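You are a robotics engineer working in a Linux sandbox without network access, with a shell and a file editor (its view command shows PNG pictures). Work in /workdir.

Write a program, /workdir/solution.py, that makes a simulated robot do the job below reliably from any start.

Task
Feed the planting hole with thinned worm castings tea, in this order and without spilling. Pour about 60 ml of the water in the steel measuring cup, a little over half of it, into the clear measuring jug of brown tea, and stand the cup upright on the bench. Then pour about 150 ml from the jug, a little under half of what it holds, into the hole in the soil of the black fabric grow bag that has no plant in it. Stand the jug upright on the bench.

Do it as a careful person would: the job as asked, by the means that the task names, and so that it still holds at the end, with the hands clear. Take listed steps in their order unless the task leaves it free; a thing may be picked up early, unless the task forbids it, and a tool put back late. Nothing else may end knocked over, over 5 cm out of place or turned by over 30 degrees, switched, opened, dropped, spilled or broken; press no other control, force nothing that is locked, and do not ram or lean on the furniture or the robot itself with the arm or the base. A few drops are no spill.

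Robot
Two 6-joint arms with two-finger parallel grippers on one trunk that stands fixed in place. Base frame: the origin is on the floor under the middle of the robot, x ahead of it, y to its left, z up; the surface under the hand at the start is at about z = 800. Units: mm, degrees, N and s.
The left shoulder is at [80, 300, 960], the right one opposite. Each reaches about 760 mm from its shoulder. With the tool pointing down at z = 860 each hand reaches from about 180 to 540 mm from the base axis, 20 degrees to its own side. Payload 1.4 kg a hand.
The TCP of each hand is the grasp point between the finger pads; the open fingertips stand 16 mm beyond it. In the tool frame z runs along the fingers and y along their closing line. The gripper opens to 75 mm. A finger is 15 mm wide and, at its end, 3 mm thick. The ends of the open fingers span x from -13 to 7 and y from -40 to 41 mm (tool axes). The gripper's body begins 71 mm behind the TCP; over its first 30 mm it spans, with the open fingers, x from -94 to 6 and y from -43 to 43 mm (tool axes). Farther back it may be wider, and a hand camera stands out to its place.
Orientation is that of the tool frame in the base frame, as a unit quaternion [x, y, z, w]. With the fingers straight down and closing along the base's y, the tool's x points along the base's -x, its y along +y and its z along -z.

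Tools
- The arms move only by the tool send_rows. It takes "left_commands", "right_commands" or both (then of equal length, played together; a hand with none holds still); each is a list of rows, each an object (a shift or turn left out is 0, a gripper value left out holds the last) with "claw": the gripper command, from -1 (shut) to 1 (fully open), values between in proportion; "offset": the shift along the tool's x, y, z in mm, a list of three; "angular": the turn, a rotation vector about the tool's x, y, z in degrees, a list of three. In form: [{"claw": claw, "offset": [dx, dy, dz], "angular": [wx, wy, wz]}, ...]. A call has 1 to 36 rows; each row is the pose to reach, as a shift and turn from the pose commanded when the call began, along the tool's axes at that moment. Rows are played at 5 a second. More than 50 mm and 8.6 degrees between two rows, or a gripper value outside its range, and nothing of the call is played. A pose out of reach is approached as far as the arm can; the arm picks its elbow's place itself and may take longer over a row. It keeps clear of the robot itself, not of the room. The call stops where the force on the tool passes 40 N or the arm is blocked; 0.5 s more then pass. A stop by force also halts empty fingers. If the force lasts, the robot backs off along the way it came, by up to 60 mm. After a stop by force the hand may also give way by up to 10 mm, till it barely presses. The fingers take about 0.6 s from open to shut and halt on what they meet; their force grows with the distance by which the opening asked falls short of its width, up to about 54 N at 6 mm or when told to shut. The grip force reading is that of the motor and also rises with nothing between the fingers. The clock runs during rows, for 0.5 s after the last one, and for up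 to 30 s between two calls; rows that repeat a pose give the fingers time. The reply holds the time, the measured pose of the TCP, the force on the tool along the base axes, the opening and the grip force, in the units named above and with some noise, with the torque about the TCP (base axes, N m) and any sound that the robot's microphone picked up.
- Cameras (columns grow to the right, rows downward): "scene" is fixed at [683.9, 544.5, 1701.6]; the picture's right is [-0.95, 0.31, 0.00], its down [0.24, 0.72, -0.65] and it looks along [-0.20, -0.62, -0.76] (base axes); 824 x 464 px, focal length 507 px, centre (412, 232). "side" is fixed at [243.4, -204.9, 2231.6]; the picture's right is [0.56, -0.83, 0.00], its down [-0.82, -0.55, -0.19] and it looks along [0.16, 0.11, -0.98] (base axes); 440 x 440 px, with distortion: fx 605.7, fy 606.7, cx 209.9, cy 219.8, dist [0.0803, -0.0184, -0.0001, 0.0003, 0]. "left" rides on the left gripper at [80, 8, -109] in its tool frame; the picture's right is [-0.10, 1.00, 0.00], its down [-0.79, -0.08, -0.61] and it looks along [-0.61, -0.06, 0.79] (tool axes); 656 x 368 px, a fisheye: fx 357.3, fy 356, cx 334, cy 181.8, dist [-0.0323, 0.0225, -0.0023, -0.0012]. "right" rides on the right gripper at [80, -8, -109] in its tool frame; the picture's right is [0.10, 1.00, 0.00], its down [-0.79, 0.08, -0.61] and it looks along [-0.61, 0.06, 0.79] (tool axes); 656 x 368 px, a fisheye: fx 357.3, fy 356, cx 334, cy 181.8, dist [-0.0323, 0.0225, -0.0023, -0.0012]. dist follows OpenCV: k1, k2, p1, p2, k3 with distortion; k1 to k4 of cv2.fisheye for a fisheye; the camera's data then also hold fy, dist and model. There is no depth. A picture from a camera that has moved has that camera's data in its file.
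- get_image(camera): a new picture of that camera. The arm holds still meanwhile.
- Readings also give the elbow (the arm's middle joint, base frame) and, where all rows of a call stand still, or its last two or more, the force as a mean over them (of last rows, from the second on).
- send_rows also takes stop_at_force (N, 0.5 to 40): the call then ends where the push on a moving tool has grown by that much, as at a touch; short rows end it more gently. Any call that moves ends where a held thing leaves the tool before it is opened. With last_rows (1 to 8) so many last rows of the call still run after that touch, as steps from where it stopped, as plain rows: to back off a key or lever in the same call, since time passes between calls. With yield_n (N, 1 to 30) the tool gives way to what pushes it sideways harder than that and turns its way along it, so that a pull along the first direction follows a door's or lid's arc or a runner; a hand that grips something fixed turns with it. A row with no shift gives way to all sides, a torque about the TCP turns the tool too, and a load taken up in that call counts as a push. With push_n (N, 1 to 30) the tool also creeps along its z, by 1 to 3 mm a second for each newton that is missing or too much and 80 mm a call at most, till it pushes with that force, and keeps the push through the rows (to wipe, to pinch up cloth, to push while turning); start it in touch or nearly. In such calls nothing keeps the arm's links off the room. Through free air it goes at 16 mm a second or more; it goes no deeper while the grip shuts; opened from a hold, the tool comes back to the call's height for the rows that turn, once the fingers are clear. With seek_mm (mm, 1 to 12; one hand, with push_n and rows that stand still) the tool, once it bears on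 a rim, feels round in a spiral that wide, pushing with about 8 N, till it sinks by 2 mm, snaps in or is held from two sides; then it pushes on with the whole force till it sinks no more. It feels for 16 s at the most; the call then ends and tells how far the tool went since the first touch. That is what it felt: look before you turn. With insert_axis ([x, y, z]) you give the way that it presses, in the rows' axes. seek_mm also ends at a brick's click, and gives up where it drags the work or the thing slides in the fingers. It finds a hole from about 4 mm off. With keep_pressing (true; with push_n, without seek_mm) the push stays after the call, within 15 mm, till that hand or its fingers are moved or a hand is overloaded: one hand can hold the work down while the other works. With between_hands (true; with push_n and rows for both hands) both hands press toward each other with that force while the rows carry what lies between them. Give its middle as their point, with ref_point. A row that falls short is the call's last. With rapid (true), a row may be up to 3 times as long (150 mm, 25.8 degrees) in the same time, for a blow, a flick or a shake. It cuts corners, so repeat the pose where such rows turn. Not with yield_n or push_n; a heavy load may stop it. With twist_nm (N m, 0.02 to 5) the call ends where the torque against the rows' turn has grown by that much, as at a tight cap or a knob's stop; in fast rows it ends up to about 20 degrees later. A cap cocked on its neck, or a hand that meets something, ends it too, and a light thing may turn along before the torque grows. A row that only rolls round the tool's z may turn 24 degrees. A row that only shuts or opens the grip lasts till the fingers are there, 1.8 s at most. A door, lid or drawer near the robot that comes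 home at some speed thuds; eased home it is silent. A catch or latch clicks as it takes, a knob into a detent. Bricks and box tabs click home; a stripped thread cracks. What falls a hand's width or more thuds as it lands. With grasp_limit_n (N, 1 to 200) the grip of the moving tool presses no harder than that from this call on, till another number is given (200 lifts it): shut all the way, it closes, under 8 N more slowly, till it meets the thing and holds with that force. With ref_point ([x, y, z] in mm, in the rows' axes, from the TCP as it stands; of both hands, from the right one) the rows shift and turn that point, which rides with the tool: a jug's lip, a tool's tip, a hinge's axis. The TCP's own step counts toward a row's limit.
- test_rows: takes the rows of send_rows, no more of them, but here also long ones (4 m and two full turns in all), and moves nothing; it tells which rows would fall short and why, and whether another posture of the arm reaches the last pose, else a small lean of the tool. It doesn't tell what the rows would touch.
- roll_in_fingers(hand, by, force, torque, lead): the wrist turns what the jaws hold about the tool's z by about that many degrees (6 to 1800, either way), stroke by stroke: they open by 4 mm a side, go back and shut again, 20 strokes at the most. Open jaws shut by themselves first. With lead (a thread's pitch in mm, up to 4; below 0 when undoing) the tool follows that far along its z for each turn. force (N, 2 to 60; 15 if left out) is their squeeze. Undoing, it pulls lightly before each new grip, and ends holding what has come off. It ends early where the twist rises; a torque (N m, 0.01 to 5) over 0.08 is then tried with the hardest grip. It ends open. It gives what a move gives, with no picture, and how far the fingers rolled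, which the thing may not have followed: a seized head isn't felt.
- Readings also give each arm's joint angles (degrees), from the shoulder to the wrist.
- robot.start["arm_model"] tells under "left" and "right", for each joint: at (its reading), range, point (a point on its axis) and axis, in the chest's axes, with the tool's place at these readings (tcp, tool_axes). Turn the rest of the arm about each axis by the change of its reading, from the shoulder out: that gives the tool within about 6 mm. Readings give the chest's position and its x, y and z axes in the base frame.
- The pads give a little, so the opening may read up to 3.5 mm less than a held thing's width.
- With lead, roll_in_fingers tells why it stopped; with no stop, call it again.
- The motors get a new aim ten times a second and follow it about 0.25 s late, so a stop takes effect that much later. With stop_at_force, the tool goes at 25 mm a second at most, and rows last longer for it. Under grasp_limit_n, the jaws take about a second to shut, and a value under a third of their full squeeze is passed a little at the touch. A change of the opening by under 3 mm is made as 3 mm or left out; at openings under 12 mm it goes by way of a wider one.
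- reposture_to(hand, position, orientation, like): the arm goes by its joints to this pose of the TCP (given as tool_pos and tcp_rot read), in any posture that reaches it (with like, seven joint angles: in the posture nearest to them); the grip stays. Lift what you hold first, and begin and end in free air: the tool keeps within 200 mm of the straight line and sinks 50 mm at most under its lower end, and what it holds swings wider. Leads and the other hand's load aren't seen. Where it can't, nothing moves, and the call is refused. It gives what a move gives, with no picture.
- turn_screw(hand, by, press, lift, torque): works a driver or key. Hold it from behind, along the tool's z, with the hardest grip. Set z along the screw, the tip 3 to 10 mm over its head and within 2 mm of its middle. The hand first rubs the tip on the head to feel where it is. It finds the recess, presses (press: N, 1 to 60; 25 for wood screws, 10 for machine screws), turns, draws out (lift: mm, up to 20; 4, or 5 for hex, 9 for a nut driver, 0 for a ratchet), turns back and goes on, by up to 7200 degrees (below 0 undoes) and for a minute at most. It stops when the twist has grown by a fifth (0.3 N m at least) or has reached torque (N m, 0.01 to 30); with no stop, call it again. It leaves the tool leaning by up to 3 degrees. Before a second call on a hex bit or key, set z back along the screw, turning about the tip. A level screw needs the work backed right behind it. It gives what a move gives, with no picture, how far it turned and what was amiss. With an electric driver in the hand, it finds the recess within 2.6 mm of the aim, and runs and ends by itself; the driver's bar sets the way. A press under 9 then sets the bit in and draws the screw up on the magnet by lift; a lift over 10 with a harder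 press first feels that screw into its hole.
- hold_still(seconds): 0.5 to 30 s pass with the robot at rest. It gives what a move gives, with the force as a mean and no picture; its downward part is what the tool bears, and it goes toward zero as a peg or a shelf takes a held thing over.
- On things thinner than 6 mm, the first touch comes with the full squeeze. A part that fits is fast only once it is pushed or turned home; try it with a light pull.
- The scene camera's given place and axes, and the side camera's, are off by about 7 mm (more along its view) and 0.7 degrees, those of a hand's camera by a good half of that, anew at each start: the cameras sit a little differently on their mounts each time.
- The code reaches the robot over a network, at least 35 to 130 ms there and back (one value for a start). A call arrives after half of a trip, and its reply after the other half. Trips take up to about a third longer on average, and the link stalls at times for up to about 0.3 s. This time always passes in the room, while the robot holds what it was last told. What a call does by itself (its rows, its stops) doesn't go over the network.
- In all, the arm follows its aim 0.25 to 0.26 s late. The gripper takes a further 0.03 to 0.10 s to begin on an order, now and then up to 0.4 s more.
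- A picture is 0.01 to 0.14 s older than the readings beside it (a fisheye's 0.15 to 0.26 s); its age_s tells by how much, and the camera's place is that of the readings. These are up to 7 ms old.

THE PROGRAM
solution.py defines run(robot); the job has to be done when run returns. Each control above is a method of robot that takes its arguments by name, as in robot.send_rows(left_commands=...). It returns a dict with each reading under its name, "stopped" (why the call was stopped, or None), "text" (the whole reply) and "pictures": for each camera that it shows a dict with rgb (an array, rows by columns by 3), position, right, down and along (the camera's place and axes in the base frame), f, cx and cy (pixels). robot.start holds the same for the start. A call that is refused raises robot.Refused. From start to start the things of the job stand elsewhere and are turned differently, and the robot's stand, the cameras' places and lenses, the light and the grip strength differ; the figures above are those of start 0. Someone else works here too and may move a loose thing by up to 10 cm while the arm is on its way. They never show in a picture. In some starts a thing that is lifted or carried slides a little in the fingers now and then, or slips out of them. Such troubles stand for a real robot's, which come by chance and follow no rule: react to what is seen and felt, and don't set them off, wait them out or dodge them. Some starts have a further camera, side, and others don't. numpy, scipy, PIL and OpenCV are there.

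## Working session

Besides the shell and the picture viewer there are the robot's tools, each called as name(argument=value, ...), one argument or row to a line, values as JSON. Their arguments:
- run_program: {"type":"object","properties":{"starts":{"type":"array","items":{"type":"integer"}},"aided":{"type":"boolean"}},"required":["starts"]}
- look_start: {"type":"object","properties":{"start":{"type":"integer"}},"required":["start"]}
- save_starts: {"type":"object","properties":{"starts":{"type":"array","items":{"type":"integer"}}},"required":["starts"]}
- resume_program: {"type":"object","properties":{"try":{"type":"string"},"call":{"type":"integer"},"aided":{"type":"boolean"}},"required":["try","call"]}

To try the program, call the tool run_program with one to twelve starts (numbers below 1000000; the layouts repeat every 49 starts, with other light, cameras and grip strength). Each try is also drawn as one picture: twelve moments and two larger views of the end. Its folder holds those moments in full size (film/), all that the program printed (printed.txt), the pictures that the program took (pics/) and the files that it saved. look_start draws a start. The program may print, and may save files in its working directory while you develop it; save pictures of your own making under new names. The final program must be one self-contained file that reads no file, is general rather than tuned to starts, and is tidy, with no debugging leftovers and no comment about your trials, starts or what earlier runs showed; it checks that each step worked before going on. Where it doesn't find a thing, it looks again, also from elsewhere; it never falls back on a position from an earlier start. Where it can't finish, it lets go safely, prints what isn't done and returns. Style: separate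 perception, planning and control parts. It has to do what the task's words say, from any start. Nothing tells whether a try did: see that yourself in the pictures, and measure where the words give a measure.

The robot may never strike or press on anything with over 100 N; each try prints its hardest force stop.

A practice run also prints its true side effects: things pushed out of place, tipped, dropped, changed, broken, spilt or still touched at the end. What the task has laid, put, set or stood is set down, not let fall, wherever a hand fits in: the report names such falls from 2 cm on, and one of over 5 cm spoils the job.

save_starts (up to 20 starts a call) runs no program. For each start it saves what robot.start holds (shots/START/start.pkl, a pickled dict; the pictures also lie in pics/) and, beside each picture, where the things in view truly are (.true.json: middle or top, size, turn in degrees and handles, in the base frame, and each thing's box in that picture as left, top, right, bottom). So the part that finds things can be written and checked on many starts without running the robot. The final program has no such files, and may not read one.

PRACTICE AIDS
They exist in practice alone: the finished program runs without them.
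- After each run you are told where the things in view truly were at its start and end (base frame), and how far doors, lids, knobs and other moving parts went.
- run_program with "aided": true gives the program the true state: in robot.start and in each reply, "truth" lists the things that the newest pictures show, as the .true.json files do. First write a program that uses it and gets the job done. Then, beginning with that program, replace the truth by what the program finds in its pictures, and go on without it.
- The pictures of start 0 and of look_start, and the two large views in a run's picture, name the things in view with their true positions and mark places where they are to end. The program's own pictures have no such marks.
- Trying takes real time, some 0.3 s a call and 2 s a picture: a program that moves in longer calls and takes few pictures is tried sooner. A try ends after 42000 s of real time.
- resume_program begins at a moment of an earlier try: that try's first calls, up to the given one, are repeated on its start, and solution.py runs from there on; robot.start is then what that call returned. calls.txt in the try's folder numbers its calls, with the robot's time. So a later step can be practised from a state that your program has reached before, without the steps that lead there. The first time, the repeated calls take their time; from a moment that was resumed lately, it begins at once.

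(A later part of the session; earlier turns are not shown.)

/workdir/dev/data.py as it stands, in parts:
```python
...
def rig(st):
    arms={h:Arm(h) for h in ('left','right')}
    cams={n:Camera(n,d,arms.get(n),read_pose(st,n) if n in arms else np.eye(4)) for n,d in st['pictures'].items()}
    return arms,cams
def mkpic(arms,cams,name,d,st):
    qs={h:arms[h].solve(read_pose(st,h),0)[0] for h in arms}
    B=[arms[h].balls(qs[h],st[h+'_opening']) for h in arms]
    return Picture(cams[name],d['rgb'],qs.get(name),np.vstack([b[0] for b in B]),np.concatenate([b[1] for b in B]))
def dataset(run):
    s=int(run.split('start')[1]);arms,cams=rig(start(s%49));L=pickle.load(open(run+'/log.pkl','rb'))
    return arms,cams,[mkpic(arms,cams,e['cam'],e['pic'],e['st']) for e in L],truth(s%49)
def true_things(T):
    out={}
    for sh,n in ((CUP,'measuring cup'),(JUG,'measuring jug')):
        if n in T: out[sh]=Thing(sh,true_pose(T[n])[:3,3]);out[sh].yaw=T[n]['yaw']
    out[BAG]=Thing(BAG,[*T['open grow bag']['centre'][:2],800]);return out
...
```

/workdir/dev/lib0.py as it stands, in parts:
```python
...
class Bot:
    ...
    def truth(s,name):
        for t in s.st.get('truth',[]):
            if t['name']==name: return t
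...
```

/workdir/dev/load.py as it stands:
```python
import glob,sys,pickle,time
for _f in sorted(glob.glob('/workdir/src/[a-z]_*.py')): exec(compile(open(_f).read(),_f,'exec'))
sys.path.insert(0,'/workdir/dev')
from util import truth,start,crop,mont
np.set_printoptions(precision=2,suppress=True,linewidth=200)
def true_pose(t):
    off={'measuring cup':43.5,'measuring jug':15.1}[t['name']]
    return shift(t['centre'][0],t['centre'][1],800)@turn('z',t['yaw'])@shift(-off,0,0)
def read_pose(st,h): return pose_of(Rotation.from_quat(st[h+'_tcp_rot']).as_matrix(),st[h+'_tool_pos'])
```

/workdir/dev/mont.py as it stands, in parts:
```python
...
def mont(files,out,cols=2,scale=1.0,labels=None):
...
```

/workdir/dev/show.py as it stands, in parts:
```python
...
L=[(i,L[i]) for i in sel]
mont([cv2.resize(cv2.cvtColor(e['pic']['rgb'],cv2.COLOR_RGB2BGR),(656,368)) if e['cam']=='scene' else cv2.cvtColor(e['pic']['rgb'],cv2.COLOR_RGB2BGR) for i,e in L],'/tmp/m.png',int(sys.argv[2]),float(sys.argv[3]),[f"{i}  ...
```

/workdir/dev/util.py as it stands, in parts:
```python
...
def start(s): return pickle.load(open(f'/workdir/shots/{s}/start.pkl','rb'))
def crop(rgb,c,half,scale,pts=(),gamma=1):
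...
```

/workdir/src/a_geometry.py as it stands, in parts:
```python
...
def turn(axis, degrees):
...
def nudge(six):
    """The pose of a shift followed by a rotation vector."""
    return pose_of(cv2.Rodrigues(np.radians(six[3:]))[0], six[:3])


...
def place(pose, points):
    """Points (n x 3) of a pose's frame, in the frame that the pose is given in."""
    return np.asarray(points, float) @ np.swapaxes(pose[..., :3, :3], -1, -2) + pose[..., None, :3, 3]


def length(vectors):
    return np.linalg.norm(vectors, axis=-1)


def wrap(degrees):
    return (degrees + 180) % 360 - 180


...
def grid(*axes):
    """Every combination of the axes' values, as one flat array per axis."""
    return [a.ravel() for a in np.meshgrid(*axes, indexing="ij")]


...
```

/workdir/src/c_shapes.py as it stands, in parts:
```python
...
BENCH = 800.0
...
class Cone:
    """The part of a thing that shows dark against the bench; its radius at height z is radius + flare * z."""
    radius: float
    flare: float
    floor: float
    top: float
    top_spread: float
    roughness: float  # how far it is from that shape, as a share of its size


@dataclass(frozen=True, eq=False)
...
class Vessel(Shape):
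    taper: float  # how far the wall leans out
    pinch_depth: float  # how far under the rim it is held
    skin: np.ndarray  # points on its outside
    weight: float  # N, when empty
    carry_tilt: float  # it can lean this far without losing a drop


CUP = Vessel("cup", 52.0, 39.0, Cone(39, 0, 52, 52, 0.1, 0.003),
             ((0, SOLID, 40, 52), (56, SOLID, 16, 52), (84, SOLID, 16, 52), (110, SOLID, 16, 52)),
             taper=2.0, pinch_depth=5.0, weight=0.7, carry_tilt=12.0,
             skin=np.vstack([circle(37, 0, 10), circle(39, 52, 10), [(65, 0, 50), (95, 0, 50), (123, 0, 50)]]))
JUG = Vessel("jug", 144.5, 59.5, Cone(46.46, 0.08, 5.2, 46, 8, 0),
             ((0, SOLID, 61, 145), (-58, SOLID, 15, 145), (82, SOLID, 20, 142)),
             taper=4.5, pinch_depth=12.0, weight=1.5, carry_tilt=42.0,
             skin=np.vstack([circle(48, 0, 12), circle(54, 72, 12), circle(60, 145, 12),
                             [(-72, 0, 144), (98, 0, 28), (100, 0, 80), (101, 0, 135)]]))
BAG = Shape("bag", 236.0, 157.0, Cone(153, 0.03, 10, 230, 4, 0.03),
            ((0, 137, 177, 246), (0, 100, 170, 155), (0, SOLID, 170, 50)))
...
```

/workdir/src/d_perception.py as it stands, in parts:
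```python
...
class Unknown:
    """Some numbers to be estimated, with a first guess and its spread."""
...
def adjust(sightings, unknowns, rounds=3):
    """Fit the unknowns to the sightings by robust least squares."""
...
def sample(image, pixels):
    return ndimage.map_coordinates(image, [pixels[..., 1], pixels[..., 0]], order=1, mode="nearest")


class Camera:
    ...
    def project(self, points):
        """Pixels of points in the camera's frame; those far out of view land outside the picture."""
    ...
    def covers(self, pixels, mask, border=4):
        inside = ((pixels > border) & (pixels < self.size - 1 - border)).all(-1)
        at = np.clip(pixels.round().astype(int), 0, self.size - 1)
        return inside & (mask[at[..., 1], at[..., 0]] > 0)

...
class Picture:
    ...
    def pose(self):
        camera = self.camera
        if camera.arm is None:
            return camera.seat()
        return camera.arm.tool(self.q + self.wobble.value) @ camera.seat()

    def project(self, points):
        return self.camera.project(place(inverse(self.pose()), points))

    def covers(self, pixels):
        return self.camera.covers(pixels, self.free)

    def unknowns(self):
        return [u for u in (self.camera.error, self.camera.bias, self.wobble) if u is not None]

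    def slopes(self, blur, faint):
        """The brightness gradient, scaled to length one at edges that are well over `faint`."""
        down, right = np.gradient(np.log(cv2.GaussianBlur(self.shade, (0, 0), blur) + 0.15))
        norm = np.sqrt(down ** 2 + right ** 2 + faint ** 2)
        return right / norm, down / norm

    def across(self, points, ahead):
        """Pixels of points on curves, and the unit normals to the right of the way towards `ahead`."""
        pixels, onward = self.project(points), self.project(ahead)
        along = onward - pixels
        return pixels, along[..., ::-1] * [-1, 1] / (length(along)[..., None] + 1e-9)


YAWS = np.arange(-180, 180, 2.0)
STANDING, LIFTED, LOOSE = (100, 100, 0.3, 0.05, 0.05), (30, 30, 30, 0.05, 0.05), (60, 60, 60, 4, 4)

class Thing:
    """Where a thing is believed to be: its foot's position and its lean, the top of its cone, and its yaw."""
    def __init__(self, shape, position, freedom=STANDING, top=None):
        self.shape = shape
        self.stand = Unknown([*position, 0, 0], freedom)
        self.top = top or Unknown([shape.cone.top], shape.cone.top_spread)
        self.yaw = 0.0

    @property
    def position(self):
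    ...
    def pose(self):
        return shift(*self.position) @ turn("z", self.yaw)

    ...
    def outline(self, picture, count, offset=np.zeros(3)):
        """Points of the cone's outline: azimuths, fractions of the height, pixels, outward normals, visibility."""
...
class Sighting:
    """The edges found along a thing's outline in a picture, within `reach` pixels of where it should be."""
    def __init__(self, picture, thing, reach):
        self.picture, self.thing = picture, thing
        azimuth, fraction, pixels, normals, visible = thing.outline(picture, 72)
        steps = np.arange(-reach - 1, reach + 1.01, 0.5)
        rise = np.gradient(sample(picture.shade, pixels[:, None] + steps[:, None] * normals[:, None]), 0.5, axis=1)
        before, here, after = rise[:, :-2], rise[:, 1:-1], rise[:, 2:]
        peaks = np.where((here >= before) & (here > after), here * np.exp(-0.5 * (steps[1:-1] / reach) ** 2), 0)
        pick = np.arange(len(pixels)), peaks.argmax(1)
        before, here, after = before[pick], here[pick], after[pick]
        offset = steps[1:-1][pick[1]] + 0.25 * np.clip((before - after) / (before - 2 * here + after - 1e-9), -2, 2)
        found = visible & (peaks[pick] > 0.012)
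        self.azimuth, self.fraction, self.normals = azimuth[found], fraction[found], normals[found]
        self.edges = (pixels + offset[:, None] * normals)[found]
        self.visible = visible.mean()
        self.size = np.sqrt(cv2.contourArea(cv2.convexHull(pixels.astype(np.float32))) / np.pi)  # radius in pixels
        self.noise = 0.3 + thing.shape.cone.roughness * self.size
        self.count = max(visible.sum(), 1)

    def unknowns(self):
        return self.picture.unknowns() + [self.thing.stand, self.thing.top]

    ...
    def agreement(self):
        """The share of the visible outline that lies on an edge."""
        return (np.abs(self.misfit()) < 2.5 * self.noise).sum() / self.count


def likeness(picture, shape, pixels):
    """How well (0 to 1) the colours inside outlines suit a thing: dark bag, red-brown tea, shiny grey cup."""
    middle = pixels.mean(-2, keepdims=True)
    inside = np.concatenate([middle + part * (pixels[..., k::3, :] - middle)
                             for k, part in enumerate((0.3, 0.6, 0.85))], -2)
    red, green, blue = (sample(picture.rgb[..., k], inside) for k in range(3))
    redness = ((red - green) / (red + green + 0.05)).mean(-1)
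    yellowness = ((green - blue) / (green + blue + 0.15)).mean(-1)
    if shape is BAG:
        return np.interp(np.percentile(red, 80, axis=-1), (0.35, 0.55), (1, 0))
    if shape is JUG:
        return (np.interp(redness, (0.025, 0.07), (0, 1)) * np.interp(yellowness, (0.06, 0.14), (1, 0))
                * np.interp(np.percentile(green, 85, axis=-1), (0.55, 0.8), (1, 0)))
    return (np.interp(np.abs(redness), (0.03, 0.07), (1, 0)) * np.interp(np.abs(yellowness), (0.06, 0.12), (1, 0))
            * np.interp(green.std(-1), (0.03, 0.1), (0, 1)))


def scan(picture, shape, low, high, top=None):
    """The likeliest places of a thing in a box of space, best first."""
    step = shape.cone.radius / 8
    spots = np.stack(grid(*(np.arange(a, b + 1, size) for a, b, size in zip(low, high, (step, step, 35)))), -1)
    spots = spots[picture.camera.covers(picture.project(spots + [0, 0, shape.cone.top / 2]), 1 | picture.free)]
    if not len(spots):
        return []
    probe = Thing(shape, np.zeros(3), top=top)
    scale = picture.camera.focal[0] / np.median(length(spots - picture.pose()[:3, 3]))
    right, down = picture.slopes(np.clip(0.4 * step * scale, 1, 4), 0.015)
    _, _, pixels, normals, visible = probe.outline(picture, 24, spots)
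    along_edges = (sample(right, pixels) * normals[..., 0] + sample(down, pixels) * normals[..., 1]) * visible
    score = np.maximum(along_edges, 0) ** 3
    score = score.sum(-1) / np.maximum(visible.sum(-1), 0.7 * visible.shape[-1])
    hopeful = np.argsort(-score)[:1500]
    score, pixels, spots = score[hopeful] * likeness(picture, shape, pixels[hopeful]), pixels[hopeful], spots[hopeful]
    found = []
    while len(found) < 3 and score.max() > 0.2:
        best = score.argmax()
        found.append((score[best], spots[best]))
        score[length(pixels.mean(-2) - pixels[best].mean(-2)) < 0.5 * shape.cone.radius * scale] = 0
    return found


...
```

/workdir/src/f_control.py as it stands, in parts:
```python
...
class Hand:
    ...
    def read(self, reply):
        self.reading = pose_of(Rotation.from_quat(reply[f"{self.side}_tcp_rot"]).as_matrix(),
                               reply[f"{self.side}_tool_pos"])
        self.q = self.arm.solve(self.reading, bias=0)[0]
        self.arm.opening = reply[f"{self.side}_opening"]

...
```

```bash
cd /workdir && python3 - <<'E'
s=open('src/d_perception.py').read()
a=s.index('def likeness(')
s=s[:a]+'''def likeness(picture, shape, pixels):
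    """How well (0 to 1) the colours inside outlines suit a thing: dark bag, red-brown tea, shiny grey cup."""
    middle = pixels.mean(-2, keepdims=True)
    inside = np.concatenate([middle + part * (pixels[..., k::3, :] - middle)
                             for k, part in enumerate((0.3, 0.6, 0.85))], -2)
    red, green, blue = (sample(picture.rgb[..., k], inside) for k in range(3))
    redness, yellowness = (red - green) / (red + green + 0.1), (green - blue) / (green + blue + 0.15)
    if shape is BAG:
        return np.interp(np.percentile(red, 80, axis=-1), (0.35, 0.55), (1, 0))
    if shape is JUG:
        return (np.interp(redness.mean(-1), (0.02, 0.06), (0, 1)) * np.interp(yellowness.mean(-1), (0.05, 0.12), (1, 0))
                * np.interp(np.percentile(green, 85, axis=-1), (0.55, 0.8), (1, 0)))
    return (np.interp(np.abs(redness).mean(-1), (0.04, 0.07), (1, 0))
            * np.interp(np.abs(yellowness).mean(-1), (0.05, 0.09), (1, 0))
            * np.interp(green.std(-1), (0.04, 0.1), (0, 1)) * np.interp(green.mean(-1), (0.2, 0.3), (0, 1)))


def edge_match(picture, pixels, normals, visible, blur):
    """How well (0 to 1) outlines run along edges that are darker inside."""
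    right, down = picture.slopes(blur, 0.015)
    rising = (sample(right, pixels) * normals[..., 0] + sample(down, pixels) * normals[..., 1]) * visible
    return (np.maximum(rising, 0) ** 3).sum(-1) / np.maximum(visible.sum(-1), 0.7 * visible.shape[-1])


def handle_match(picture, thing):
    """For each of YAWS, how well the edges of a vessel's handle and spout lie along lines in the picture."""
    strokes = np.array(thing.shape.strokes, float)
    part = np.linspace(0.05, 0.95, 8)[:, None, None]
    points = (strokes[:, 0] + part * (strokes[:, 1] - strokes[:, 0])).reshape(-1, 3)
    ahead = points + np.tile(strokes[:, 1] - strokes[:, 0], (len(part), 1)) / 50
    poses = nudge(np.r_[thing.stand.value, 0]) @ turn("z", YAWS)
    pixels, normals = picture.across(place(poses, points), place(poses, ahead))
    right, down = picture.slopes(0.6, thing.shape.faintness)
    cos2, sin2 = (sample(cv2.GaussianBlur(part, (0, 0), 1.0), pixels) for part in (right ** 2 - down ** 2, 2 * right * down))
    aligned = cos2 * (normals[..., 0] ** 2 - normals[..., 1] ** 2) + sin2 * 2 * normals[..., 0] * normals[..., 1]
    return (aligned * picture.covers(pixels)).mean(-1)


def scan(picture, shape, low, high, top=None):
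    """The likeliest positions of a thing in a box of space."""
    step = shape.cone.radius / 8
    spots = np.stack(grid(*(np.arange(a, b + 1, size) for a, b, size in zip(low, high, (step, step, 35)))), -1)
    spots = spots[picture.camera.covers(picture.project(spots + [0, 0, shape.cone.top / 2]), 1 | picture.free)]
    if not len(spots):
        return []
    scale = picture.camera.focal[0] / np.median(length(spots - picture.pose()[:3, 3]))
    _, _, pixels, normals, visible = Thing(shape, np.zeros(3), top=top).outline(picture, 24, spots)
    score = edge_match(picture, pixels, normals, visible, np.clip(0.4 * step * scale, 1, 4))
    hopeful = np.argsort(-score)[:2500]
    score, pixels, spots = score[hopeful] * likeness(picture, shape, pixels[hopeful]), pixels[hopeful], spots[hopeful]
    found = []
    while len(found) < 5 and score.max() > 0.3:
        best = score.argmax()
        found.append(spots[best])
        score[length(pixels.mean(-2) - pixels[best].mean(-2)) < 0.2 * shape.cone.radius * scale] = 0
    return found


def trace(picture, shape, position, top=None):
    """Fit a thing's outline, from about `position`, to this picture alone. Gives its merit and the sighting."""
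    probe = Thing(shape, position, LOOSE, None if top is None else Unknown(top.value, shape.cone.top_spread))
    size = Sighting(picture, probe, 2).size
    for part in (0.12, 0.08, 0.05, 0.04):
        sighting = Sighting(picture, probe, max(part * size, 1.5) + size * shape.cone.roughness)
        if len(sighting.edges) < 30:
            return 0.0, sighting
        adjust([sighting], [probe.stand, probe.top], 4)
    _, _, pixels, normals, visible = probe.outline(picture, 72)
    merit = (edge_match(picture, pixels, normals, visible, 0.6 + size * shape.cone.roughness) * sighting.agreement()
             * likeness(picture, shape, pixels))
    if shape is CUP:
        merit *= np.interp(handle_match(picture, probe).max(), (0.2, 0.6), (0.5, 1))
    return merit, sighting


'''
open('src/d_perception.py','w').write(s)
s=open('src/c_shapes.py').read()
s=s.replace('''    carry_tilt: float  # it can lean this far without losing a drop
''','''    carry_tilt: float  # it can lean this far without losing a drop
    strokes: list  # straight edges of its handle and spout
    faintness: float  # how faint those may be in a picture
''')
s=s.replace("weight=0.7, carry_tilt=12.0,\n","weight=0.7, carry_tilt=12.0, faintness=0.02,\n             strokes=[[(46, 8.5 * side, 51), (115, 11 * side, 51)] for side in (-1, 1)],\n")
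s=s.replace("weight=1.5, carry_tilt=42.0,\n","""weight=1.5, carry_tilt=42.0, faintness=0.008,
             strokes=[[(x0, y0 * side, z0), (x1, y1 * side, z1)] for side in (-1, 1) for x0, y0, z0, x1, y1, z1 in (
                 (101, 11, 122, 100, 11, 75), (100, 11, 75, 98, 11, 30), (89, 11, 118, 88, 11, 30),
                 (60, 11, 141, 90, 11, 139), (-58, 16, 144, -71, 3, 144))],
""")
open('src/c_shapes.py','w').write(s)
E
cat > /tmp/a.py <<'E'
exec(open('dev/data.py').read())
rows=[]
def test(p,th,tag,shapes,tol):
    for sh in shapes:
        if sh not in th: continue
        dz=35 if p.camera.arm else 0
        f=scan(p,sh,(200,-550,800-dz),(800,500 if sh is BAG else 200,800+dz));o=th[sh].outline(p,36);c=o[2].mean(0)
        R=[trace(p,sh,pos) for pos in f];d=np.array([length(s.thing.outline(p,36)[2].mean(0)-c) for m,s in R]);m=np.array([m for m,s in R])
        ok=d<tol*(1.5 if sh is BAG else 1);mt=m[ok].max() if ok.any() else 0;mf=m[~ok].max() if (~ok).any() else 0
        ye=np.nan
        if mt and sh is not BAG:
            s=R[np.argmax(m*ok)][1];v=handle_match(p,s.thing);ye=wrap(YAWS[v.argmax()]-th[sh].yaw)
        rows.append((tag,p.camera.name if not p.camera.arm else 'hand',sh.name,o[4].mean(),mt,mf,ye))
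if sys.argv[1]=='hand':
  for r in (23,18,39):
    arms,cams,P,T=dataset(f'runs/009_start{r}');th=true_things(T)
    for i,p in enumerate(P): test(p,th,f'{r}/{i}',(CUP,JUG),80 if p.camera.arm else 20)
else:
  for s in range(0,60,2):
    st=start(s);a,c=rig(st);th=true_things(truth(s))
    for n in ('scene','side'):
        if n in c: test(mkpic(a,c,n,st['pictures'][n],st),th,f'{s}',(BAG,CUP,JUG),20)
for cam in ('hand',) if sys.argv[1]=='hand' else ('scene','side'):
  for n in ('bag','cup','jug'):
    R=[r for r in rows if r[1]==cam and r[2]==n and r[3]>.6]
    if not R: continue
    A=np.array([r[4:] for r in R]);print(cam,n,len(R),'true pct',np.percentile(A[:,0],[0,5,20,50]),'false pct',np.percentile(A[:,1],[50,90,100]),'wrong top',(A[:,1]>A[:,0]).sum(),'yaw ok',(abs(A[:,2])<12).sum(),'sd',A[abs(A[:,2])<12,2].std().round(1) if n!='bag' else '')
    if cam=='hand': print('   weak',[(r[0],round(r[4],2),round(r[5],2)) for r in R if r[4]<.4 or r[5]>.35])
E
export OMP_NUM_THREADS=1 OPENBLAS_NUM_THREADS=1; python3 /tmp/a.py hand > /tmp/h.txt & python3 /tmp/a.py fixed > /tmp/f.txt; wait; cat /tmp/h.txt /tmp/f.txt | sed 's/np.float64//g'
```

```text
hand cup 75 true pct [0.   0.25 0.36 0.53] false pct [0.09 0.26 0.47] wrong top 1 yaw ok 57 sd 2.0
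   weak [('23/5', (0.36), (0.0)), ('23/16', (0.31), (0.0)), ('23/19', (0.36), (0.05)), ('18/2', (0.35), (0.0)), ('18/6', (0.3), (0.17)), ('18/9', (0.25), (0.09)), ('18/15', (0.27), (0.12)), ('18/18', (0.34), (0.08)), ('18/20', (0.2), 0), ('18/22', (0.8), (0.45)), ('18/24', (0.5), (0.35)), ('39/0', (0.26), 0), ('39/10', (0.14), (0.0)), ('39/12', (0.24), (0.0)), ('39/13', (0.32), (0.04)), ('39/16', 0, (0.47)), ('39/19', (0.36), (0.05)), ('39/24', (0.28), (0.26))]
hand jug 76 true pct [0.   0.66 0.81 0.88] false pct [0. 0. 0.] wrong top 0 yaw ok 41 sd 4.9
   weak [('39/16', 0, 0)]
scene bag 30 true pct [0.62 0.66 0.71 0.82] false pct [0.   0.21 0.41] wrong top 0 yaw ok 0 sd 
scene cup 29 true pct [0.02 0.2  0.27 0.45] false pct [0.17 0.28 0.41] wrong top 5 yaw ok 22 sd 2.4
scene jug 29 true pct [0.28 0.53 0.72 0.84] false pct [0.   0.14 0.16] wrong top 0 yaw ok 26 sd 2.9
side bag 28 true pct [0.74 0.81 0.84 0.88] false pct [0.   0.   0.32] wrong top 0 yaw ok 0 sd 
side cup 29 true pct [0.   0.   0.15 0.24] false pct [0.13 0.27 0.41] wrong top 8 yaw ok 23 sd 4.0
side jug 30 true pct [0.46 0.51 0.61 0.72] false pct [0.   0.18 0.21] wrong top 0 yaw ok 25 sd 4.7
```

```bash
cd /workdir && cat > /tmp/a.py <<'E'
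exec(open('dev/data.py').read())
ims=[];lab=[];D={r:dataset(f'runs/009_start{r}') for r in (23,18,39)}
for r,i in [(23,5),(23,16),(18,2),(18,6),(18,9),(18,15),(18,20),(18,22),(39,0),(39,10),(39,12),(39,13),(39,16),(39,24),(39,4)]:
    arms,cams,P,T=D[r];p=P[i];th=true_things(T)
    f=scan(p,CUP,(200,-550,765),(800,200,835));R=sorted([trace(p,CUP,pos) for pos in f],key=lambda x:-x[0])
    m,s=R[1 if (r,i)==(18,22) else 0];o=s.thing.outline(p,72);c=o[2].mean(0);e=p.pose()[:3,3]-s.thing.position-[0,0,52]
    ims.append(crop((np.clip(p.rgb*.9,0,1)*255).astype(np.uint8),c,80,2,[o[2][::2],s.edges]))
    lab.append(f'{r}/{i} e{edge_match(p,*o[2:],.7):.2f} a{s.agreement():.2f} l{likeness(p,CUP,o[2]):.2f} h{handle_match(p,s.thing).max():.2f} el{np.degrees(np.arcsin(e[2]/length(e))):.0f}')
mont(ims,'/tmp/m.png',5,1,lab)
E
python3 /tmp/a.py
```

```text
(no output)
```

View /tmp/m.png

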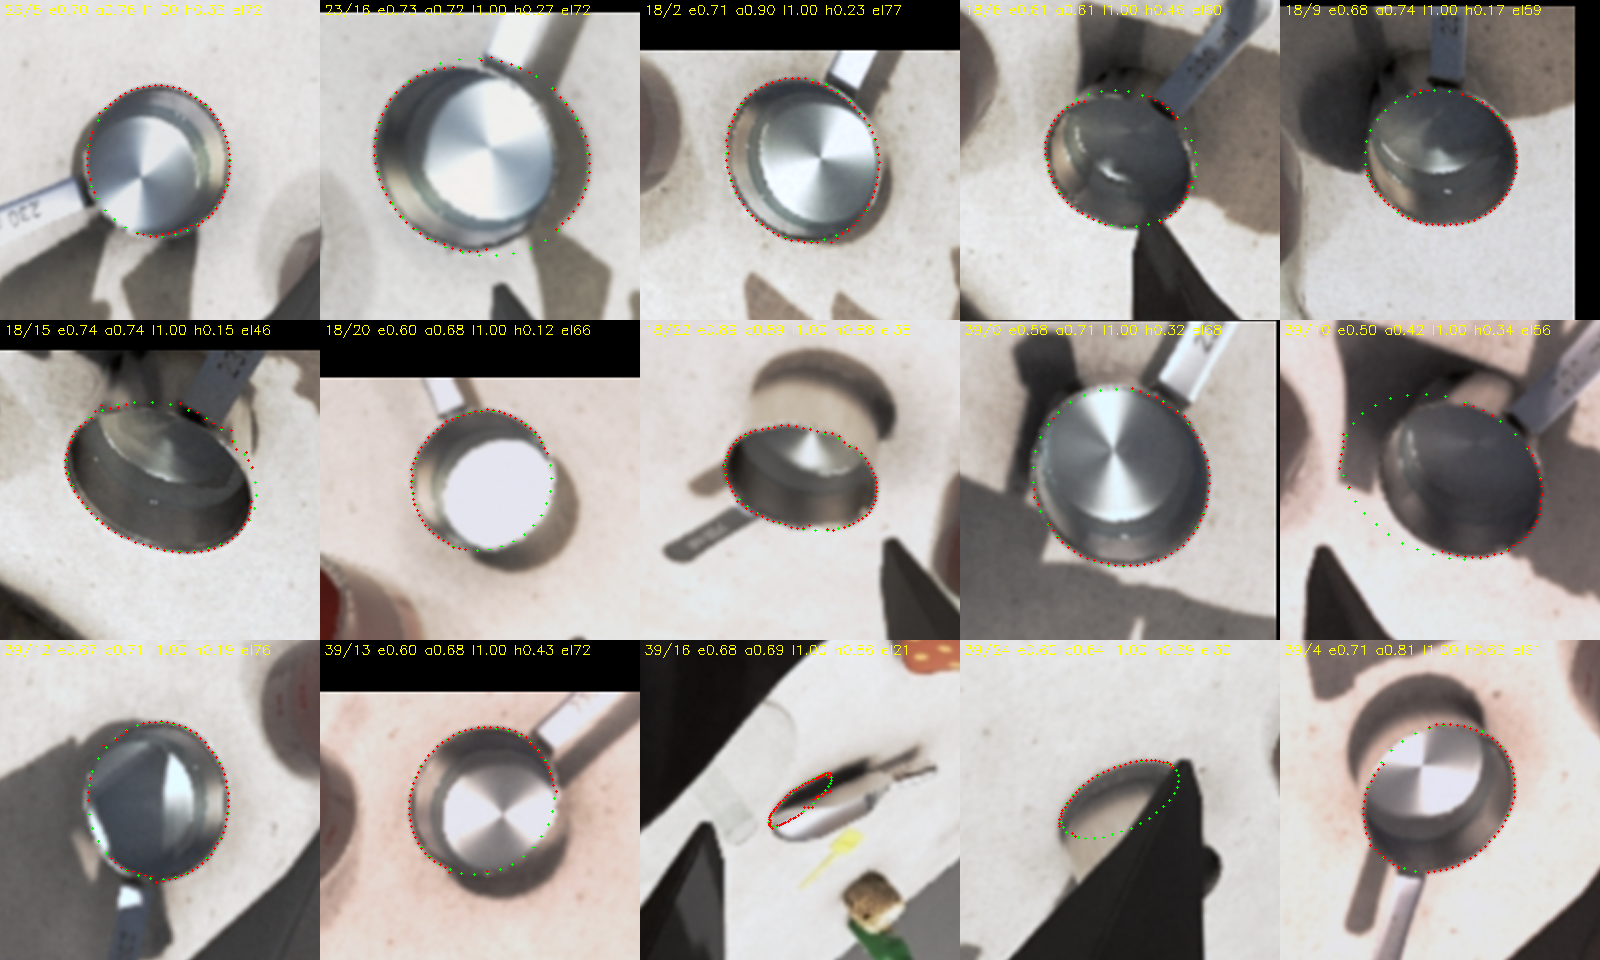

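```bash
cd /workdir && python3 - <<'E'
s=open('src/c_shapes.py').read()
s=s.replace('''    roughness: float  # how far it is from that shape, as a share of its size
''','''    roughness: float  # how far it is from that shape, as a share of its size
    shine: float = 0.0  # how much an edge counts that is brighter inside
''').replace('Cone(39, 0, 52, 52, 0.1, 0.003)','Cone(39, 0, 52, 52, 0.1, 0.002, shine=0.8)')
open('src/c_shapes.py','w').write(s)
s=open('src/d_perception.py').read()
s=s.replace('''        before, here, after = rise[:, :-2]''','''        rise = np.maximum(rise, -thing.shape.cone.shine ** 3 * rise)
        before, here, after = rise[:, :-2]''')
s=s.replace("def edge_match(picture, pixels, normals, visible, blur):","def edge_match(picture, shape, pixels, normals, visible, blur):")
s=s.replace("(np.maximum(rising, 0) ** 3).sum(-1)","(np.maximum(rising, -shape.cone.shine * rising) ** 3).sum(-1)")
s=s.replace("edge_match(picture, pixels,","edge_match(picture, shape, pixels,")
s=s.replace("def trace(picture, shape, position, top=None):","def trace(picture, shape, position, freedom, top=None):").replace("Thing(shape, position, LOOSE,","Thing(shape, position, freedom,")
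s=s.replace("STANDING, LIFTED, LOOSE = (100, 100, 0.3, 0.05, 0.05), (30, 30, 30, 0.05, 0.05), (60, 60, 60, 4, 4)",
"""# How free a thing's x, y, z and its two leans are in a fit.
STANDING, LIFTED = (300, 300, 0.3, 0.05, 0.05), (30, 30, 30, 0.05, 0.05)
ROUGHLY_SEEN, WELL_SEEN = (60, 60, 30, 3, 3), (30, 30, 4, 0.7, 0.7)""")
s=s.replace("for part in (0.12, 0.08, 0.05, 0.04):","for part in (0.1, 0.06, 0.04, 0.03):")
s=s.replace("(0.2, 0.6), (0.5, 1))","(0.1, 0.5), (0.6, 1))")
s=s.replace("zip(low, high, (step, step, 35))","zip(low, high, (step, step, 30))")
s+='''WORK_LOW, WORK_HIGH = np.array([200, -600, BENCH]), np.array([800, 500, BENCH])
GOOD_MERIT = 0.42


class Scene:
    """What is known of the things, and all the sightings that it rests on."""

    def __init__(self):
        self.things = {}
        self.sightings = []

    def sightings_of(self, shape):
        return [s for s in self.sightings if s.thing is self.things.get(shape)]

    def search(self, picture, shape, near=None, within=130, freedom=None):
        """The best sighting of a thing in a picture, anywhere on the bench or near a position; or None."""
        camera = picture.camera
        rough = camera.arm is not None and len({s.picture for s in self.sightings if s.picture.camera is camera}) < 2
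        low, high = (WORK_LOW, WORK_HIGH) if near is None else (near - [within, within, 0], near + [within, within, 0])
        depth = np.array([0, 0, 30 if rough else 0])
        top = self.things[shape].top if shape in self.things else None
        starts = scan(picture, shape, low - 3 * depth[::-1] - depth, high + 3 * depth[::-1] + depth, top)
        starts += [] if near is None else [near]
        traced = [trace(picture, shape, start, freedom or (ROUGHLY_SEEN if rough else WELL_SEEN), top) for start in starts]
        merit, sighting = max(traced, key=lambda pair: pair[0], default=(0, None))
        return sighting if merit > GOOD_MERIT else None

    def _unknowns(self):
        return list(dict.fromkeys(u for s in self.sightings for u in s.unknowns()))

    def _strain(self):
        return sum((((u.value - u.guess) / u.spread) ** 2).sum() for u in self._unknowns())

    def _admit(self, sighting, thing):
        """Add a sighting of a thing, unless it contradicts the others."""
        before = self._strain()
        sighting.thing = thing
        self.sightings.append(sighting)
        saved = [(u, u.value.copy()) for u in self._unknowns()]
        for _ in range(2):
            adjust(self.sightings, self._unknowns())
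        if self._strain() < before + 30 and sighting.agreement() > 0.5:
            return True
        self.sightings.pop()
        for unknown, value in saved:
            unknown.value[:] = value
        return False

    def look_for(self, picture, shape):
        """Update a thing from a picture; tells whether it showed. One that has moved starts a new record."""
        known = self.things.get(shape)
        sighting = known and self.search(picture, shape, known.position) or self.search(picture, shape)
        if sighting is None:
            return False
        x, y, _ = sighting.thing.position
        if known and self._admit(sighting, known):
            return True
        thing = Thing(shape, (x, y, BENCH), top=known and known.top)
        if not self._admit(sighting, thing):
            return False
        thing.yaw = known.yaw if known else 0.0
        self.things[shape] = thing
        return True

    def orient(self, shape):
        """Find a vessel's yaw from its sightings; tells by how much it beats any other."""
        thing = self.things[shape]
        votes = sum((handle_match(s.picture, thing) for s in self.sightings_of(shape)), thing.yaw_hint)
        votes = ndimage.gaussian_filter1d(votes, 1.0, mode="wrap")
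        thing.yaw = YAWS[votes.argmax()]
        return votes.max() - votes[np.abs(wrap(YAWS - thing.yaw)) > 24].max()


'''
s=s.replace("        self.yaw = 0.0\n\n    @property","        self.yaw, self.yaw_hint = 0.0, np.zeros(len(YAWS))\n\n    @property")
open('src/d_perception.py','w').write(s)
E
cat > /tmp/a.py <<'E'
exec(open('dev/data.py').read())
r=int(sys.argv[1]);rng=np.random.default_rng(0)
for trial in range(3):
    arms,cams,P,T=dataset(f'runs/009_start{r}');th=true_things(T);sc=Scene();t0=time.time()
    for i in (26,27): sc.look_for(P[i],BAG);sc.look_for(P[i],JUG)
    a=rng.permutation(16);b=16+rng.permutation(10);log=''
    for i in (a[0],b[0],a[1],b[1],a[2],b[2],a[3]):
        for sh in (JUG,CUP):
            old=sc.things.get(sh);ok=sc.look_for(P[i],sh);log+=('.' if not ok else 'o' if sc.things[sh] is old else 'N')
        log+=' '
    m=[sc.orient(s) for s in (CUP,JUG)]
    print(r,log,f'{time.time()-t0:.0f}s',*[f'{s.name} {(sc.things[s].position-th[s].position)[:2].round()}' for s in (BAG,CUP,JUG)],'yaw',[wrap(sc.things[s].yaw-th[s].yaw).round().item() for s in (CUP,JUG)],np.array(m),'level',sc.things[JUG].top.value,'strain',round(sc._strain()))
    E=[]
    for i in list(a[4:])+list(b[3:]):
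        s=sc.search(P[i],JUG,sc.things[JUG].position)
        if s: E.append(s.thing.position-sc.things[JUG].position)
    print('   held-out rms',np.sqrt((np.array(E)**2).mean(0)),'bias R',arms['right'].bias.round(1),'L',arms['left'].bias.round(1))
E
export OMP_NUM_THREADS=1 OPENBLAS_NUM_THREADS=1; (python3 /tmp/a.py 23;python3 /tmp/a.py 18) > /tmp/h.txt 2>&1 & python3 /tmp/a.py 39; wait; cat /tmp/h.txt
```

```text
39 oN o. oo oo oo oo o.  4s bag [ 3. -8.] cup [5. 5.] jug [2. 8.] yaw [0.0, 0.0] [1.88 1.34] level [46.77] strain 79
   held-out rms [7.14 4.72 2.06] bias R [ 1.1 -2.1  2.6 -4.   0.3 -1.8] L [ 1.8  2.7 -1.6  6.  -2.3  0.6]
39 oN oN .. oN oo oo o.  5s bag [ 3. -3.] cup [ 4. 11.] jug [ 2. 14.] yaw [2.0, 2.0] [1.19 1.52] level [45.83] strain 102
   held-out rms [6.36 3.27 1.66] bias R [ 2.4 -1.7  2.3 -4.   1.3 -0.8] L [ 1.7  2.5 -2.4  6.6 -2.6  0.2]
39 oN oo .o oo oo .. o.  5s bag [ 7. -4.] cup [ 9. 10.] jug [ 6. 13.] yaw [2.0, 0.0] [2.54 0.75] level [45.98] strain 75
   held-out rms [8.43 3.28 1.26] bias R [ 2.3 -0.2  0.7 -3.5  1.5 -0.7] L [ 1.9  2.7 -0.1  3.7 -3.7  0. ]
23 oN oo oo oo oo oo oo  5s bag [ -5. -16.] cup [-1. -7.] jug [-3. -8.] yaw [0.0, -2.0] [2.35 1.32] level [45.09] strain 24
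   held-out rms [3.46 3.35 1.65] bias R [-1.6 -0.6  1.4 -0.  -1.9 -1.8] L [-1.1  0.2  0.8 -3.  -0.7 -0.9]
23 oN oo oo oo oo oo oo  5s bag [ -7. -14.] cup [-3. -6.] jug [-5. -6.] yaw [0.0, -4.0] [2.65 1.31] level [44.46] strain 18
   held-out rms [5.62 4.47 1.92] bias R [-0.8 -1.   1.8  0.3 -1.5 -1.5] L [-1.2  0.5  0.1 -2.3 -0.7 -1.1]
23 oN oo oo oo oo oo oo  4s bag [ -6. -14.] cup [-3. -6.] jug [-5. -6.] yaw [0.0, -2.0] [2.16 1.76] level [44.99] strain 27
   held-out rms [2.45 2.41 1.36] bias R [-1.2 -0.1  0.5  0.9 -1.7 -1.8] L [-1.3  0.8  0.1 -2.2 -1.1 -0.7]
18 o. oN oo o. oo oo oo  5s bag [ 8. -7.] cup [8. 3.] jug [6. 5.] yaw [0.0, 1.0] [1.4  0.73] level [45.33] strain 35
   held-out rms [3.13 2.83 1.75] bias R [-0.3 -1.1  2.1 -4.3 -2.7 -0.5] L [ 1.9  2.3 -1.1  2.1  0.5  0.9]
18 oN oo oo oo .. oo oo  4s bag [ 6. -5.] cup [6. 4.] jug [4. 7.] yaw [2.0, -1.0] [0.66 0.49] level [45.59] strain 31
   held-out rms [3.39 2.51 1.63] bias R [ 0.6 -1.8  2.3 -3.9 -1.9 -0.5] L [ 1.7  1.5  0.3  1.8 -0.2  0.8]
18 oN oo oo oo oo oo oo  4s bag [ 8. -1.] cup [8. 7.] jug [ 6. 11.] yaw [2.0, 15.0] [1.23 0.67] level [45.46] strain 40
   held-out rms [4.07 2.52 2.07] bias R [ 0.2 -0.9  2.1 -4.6 -2.9 -0.5] L [ 1.9  2.3 -0.8  1.9 -0.5  0.5]
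```

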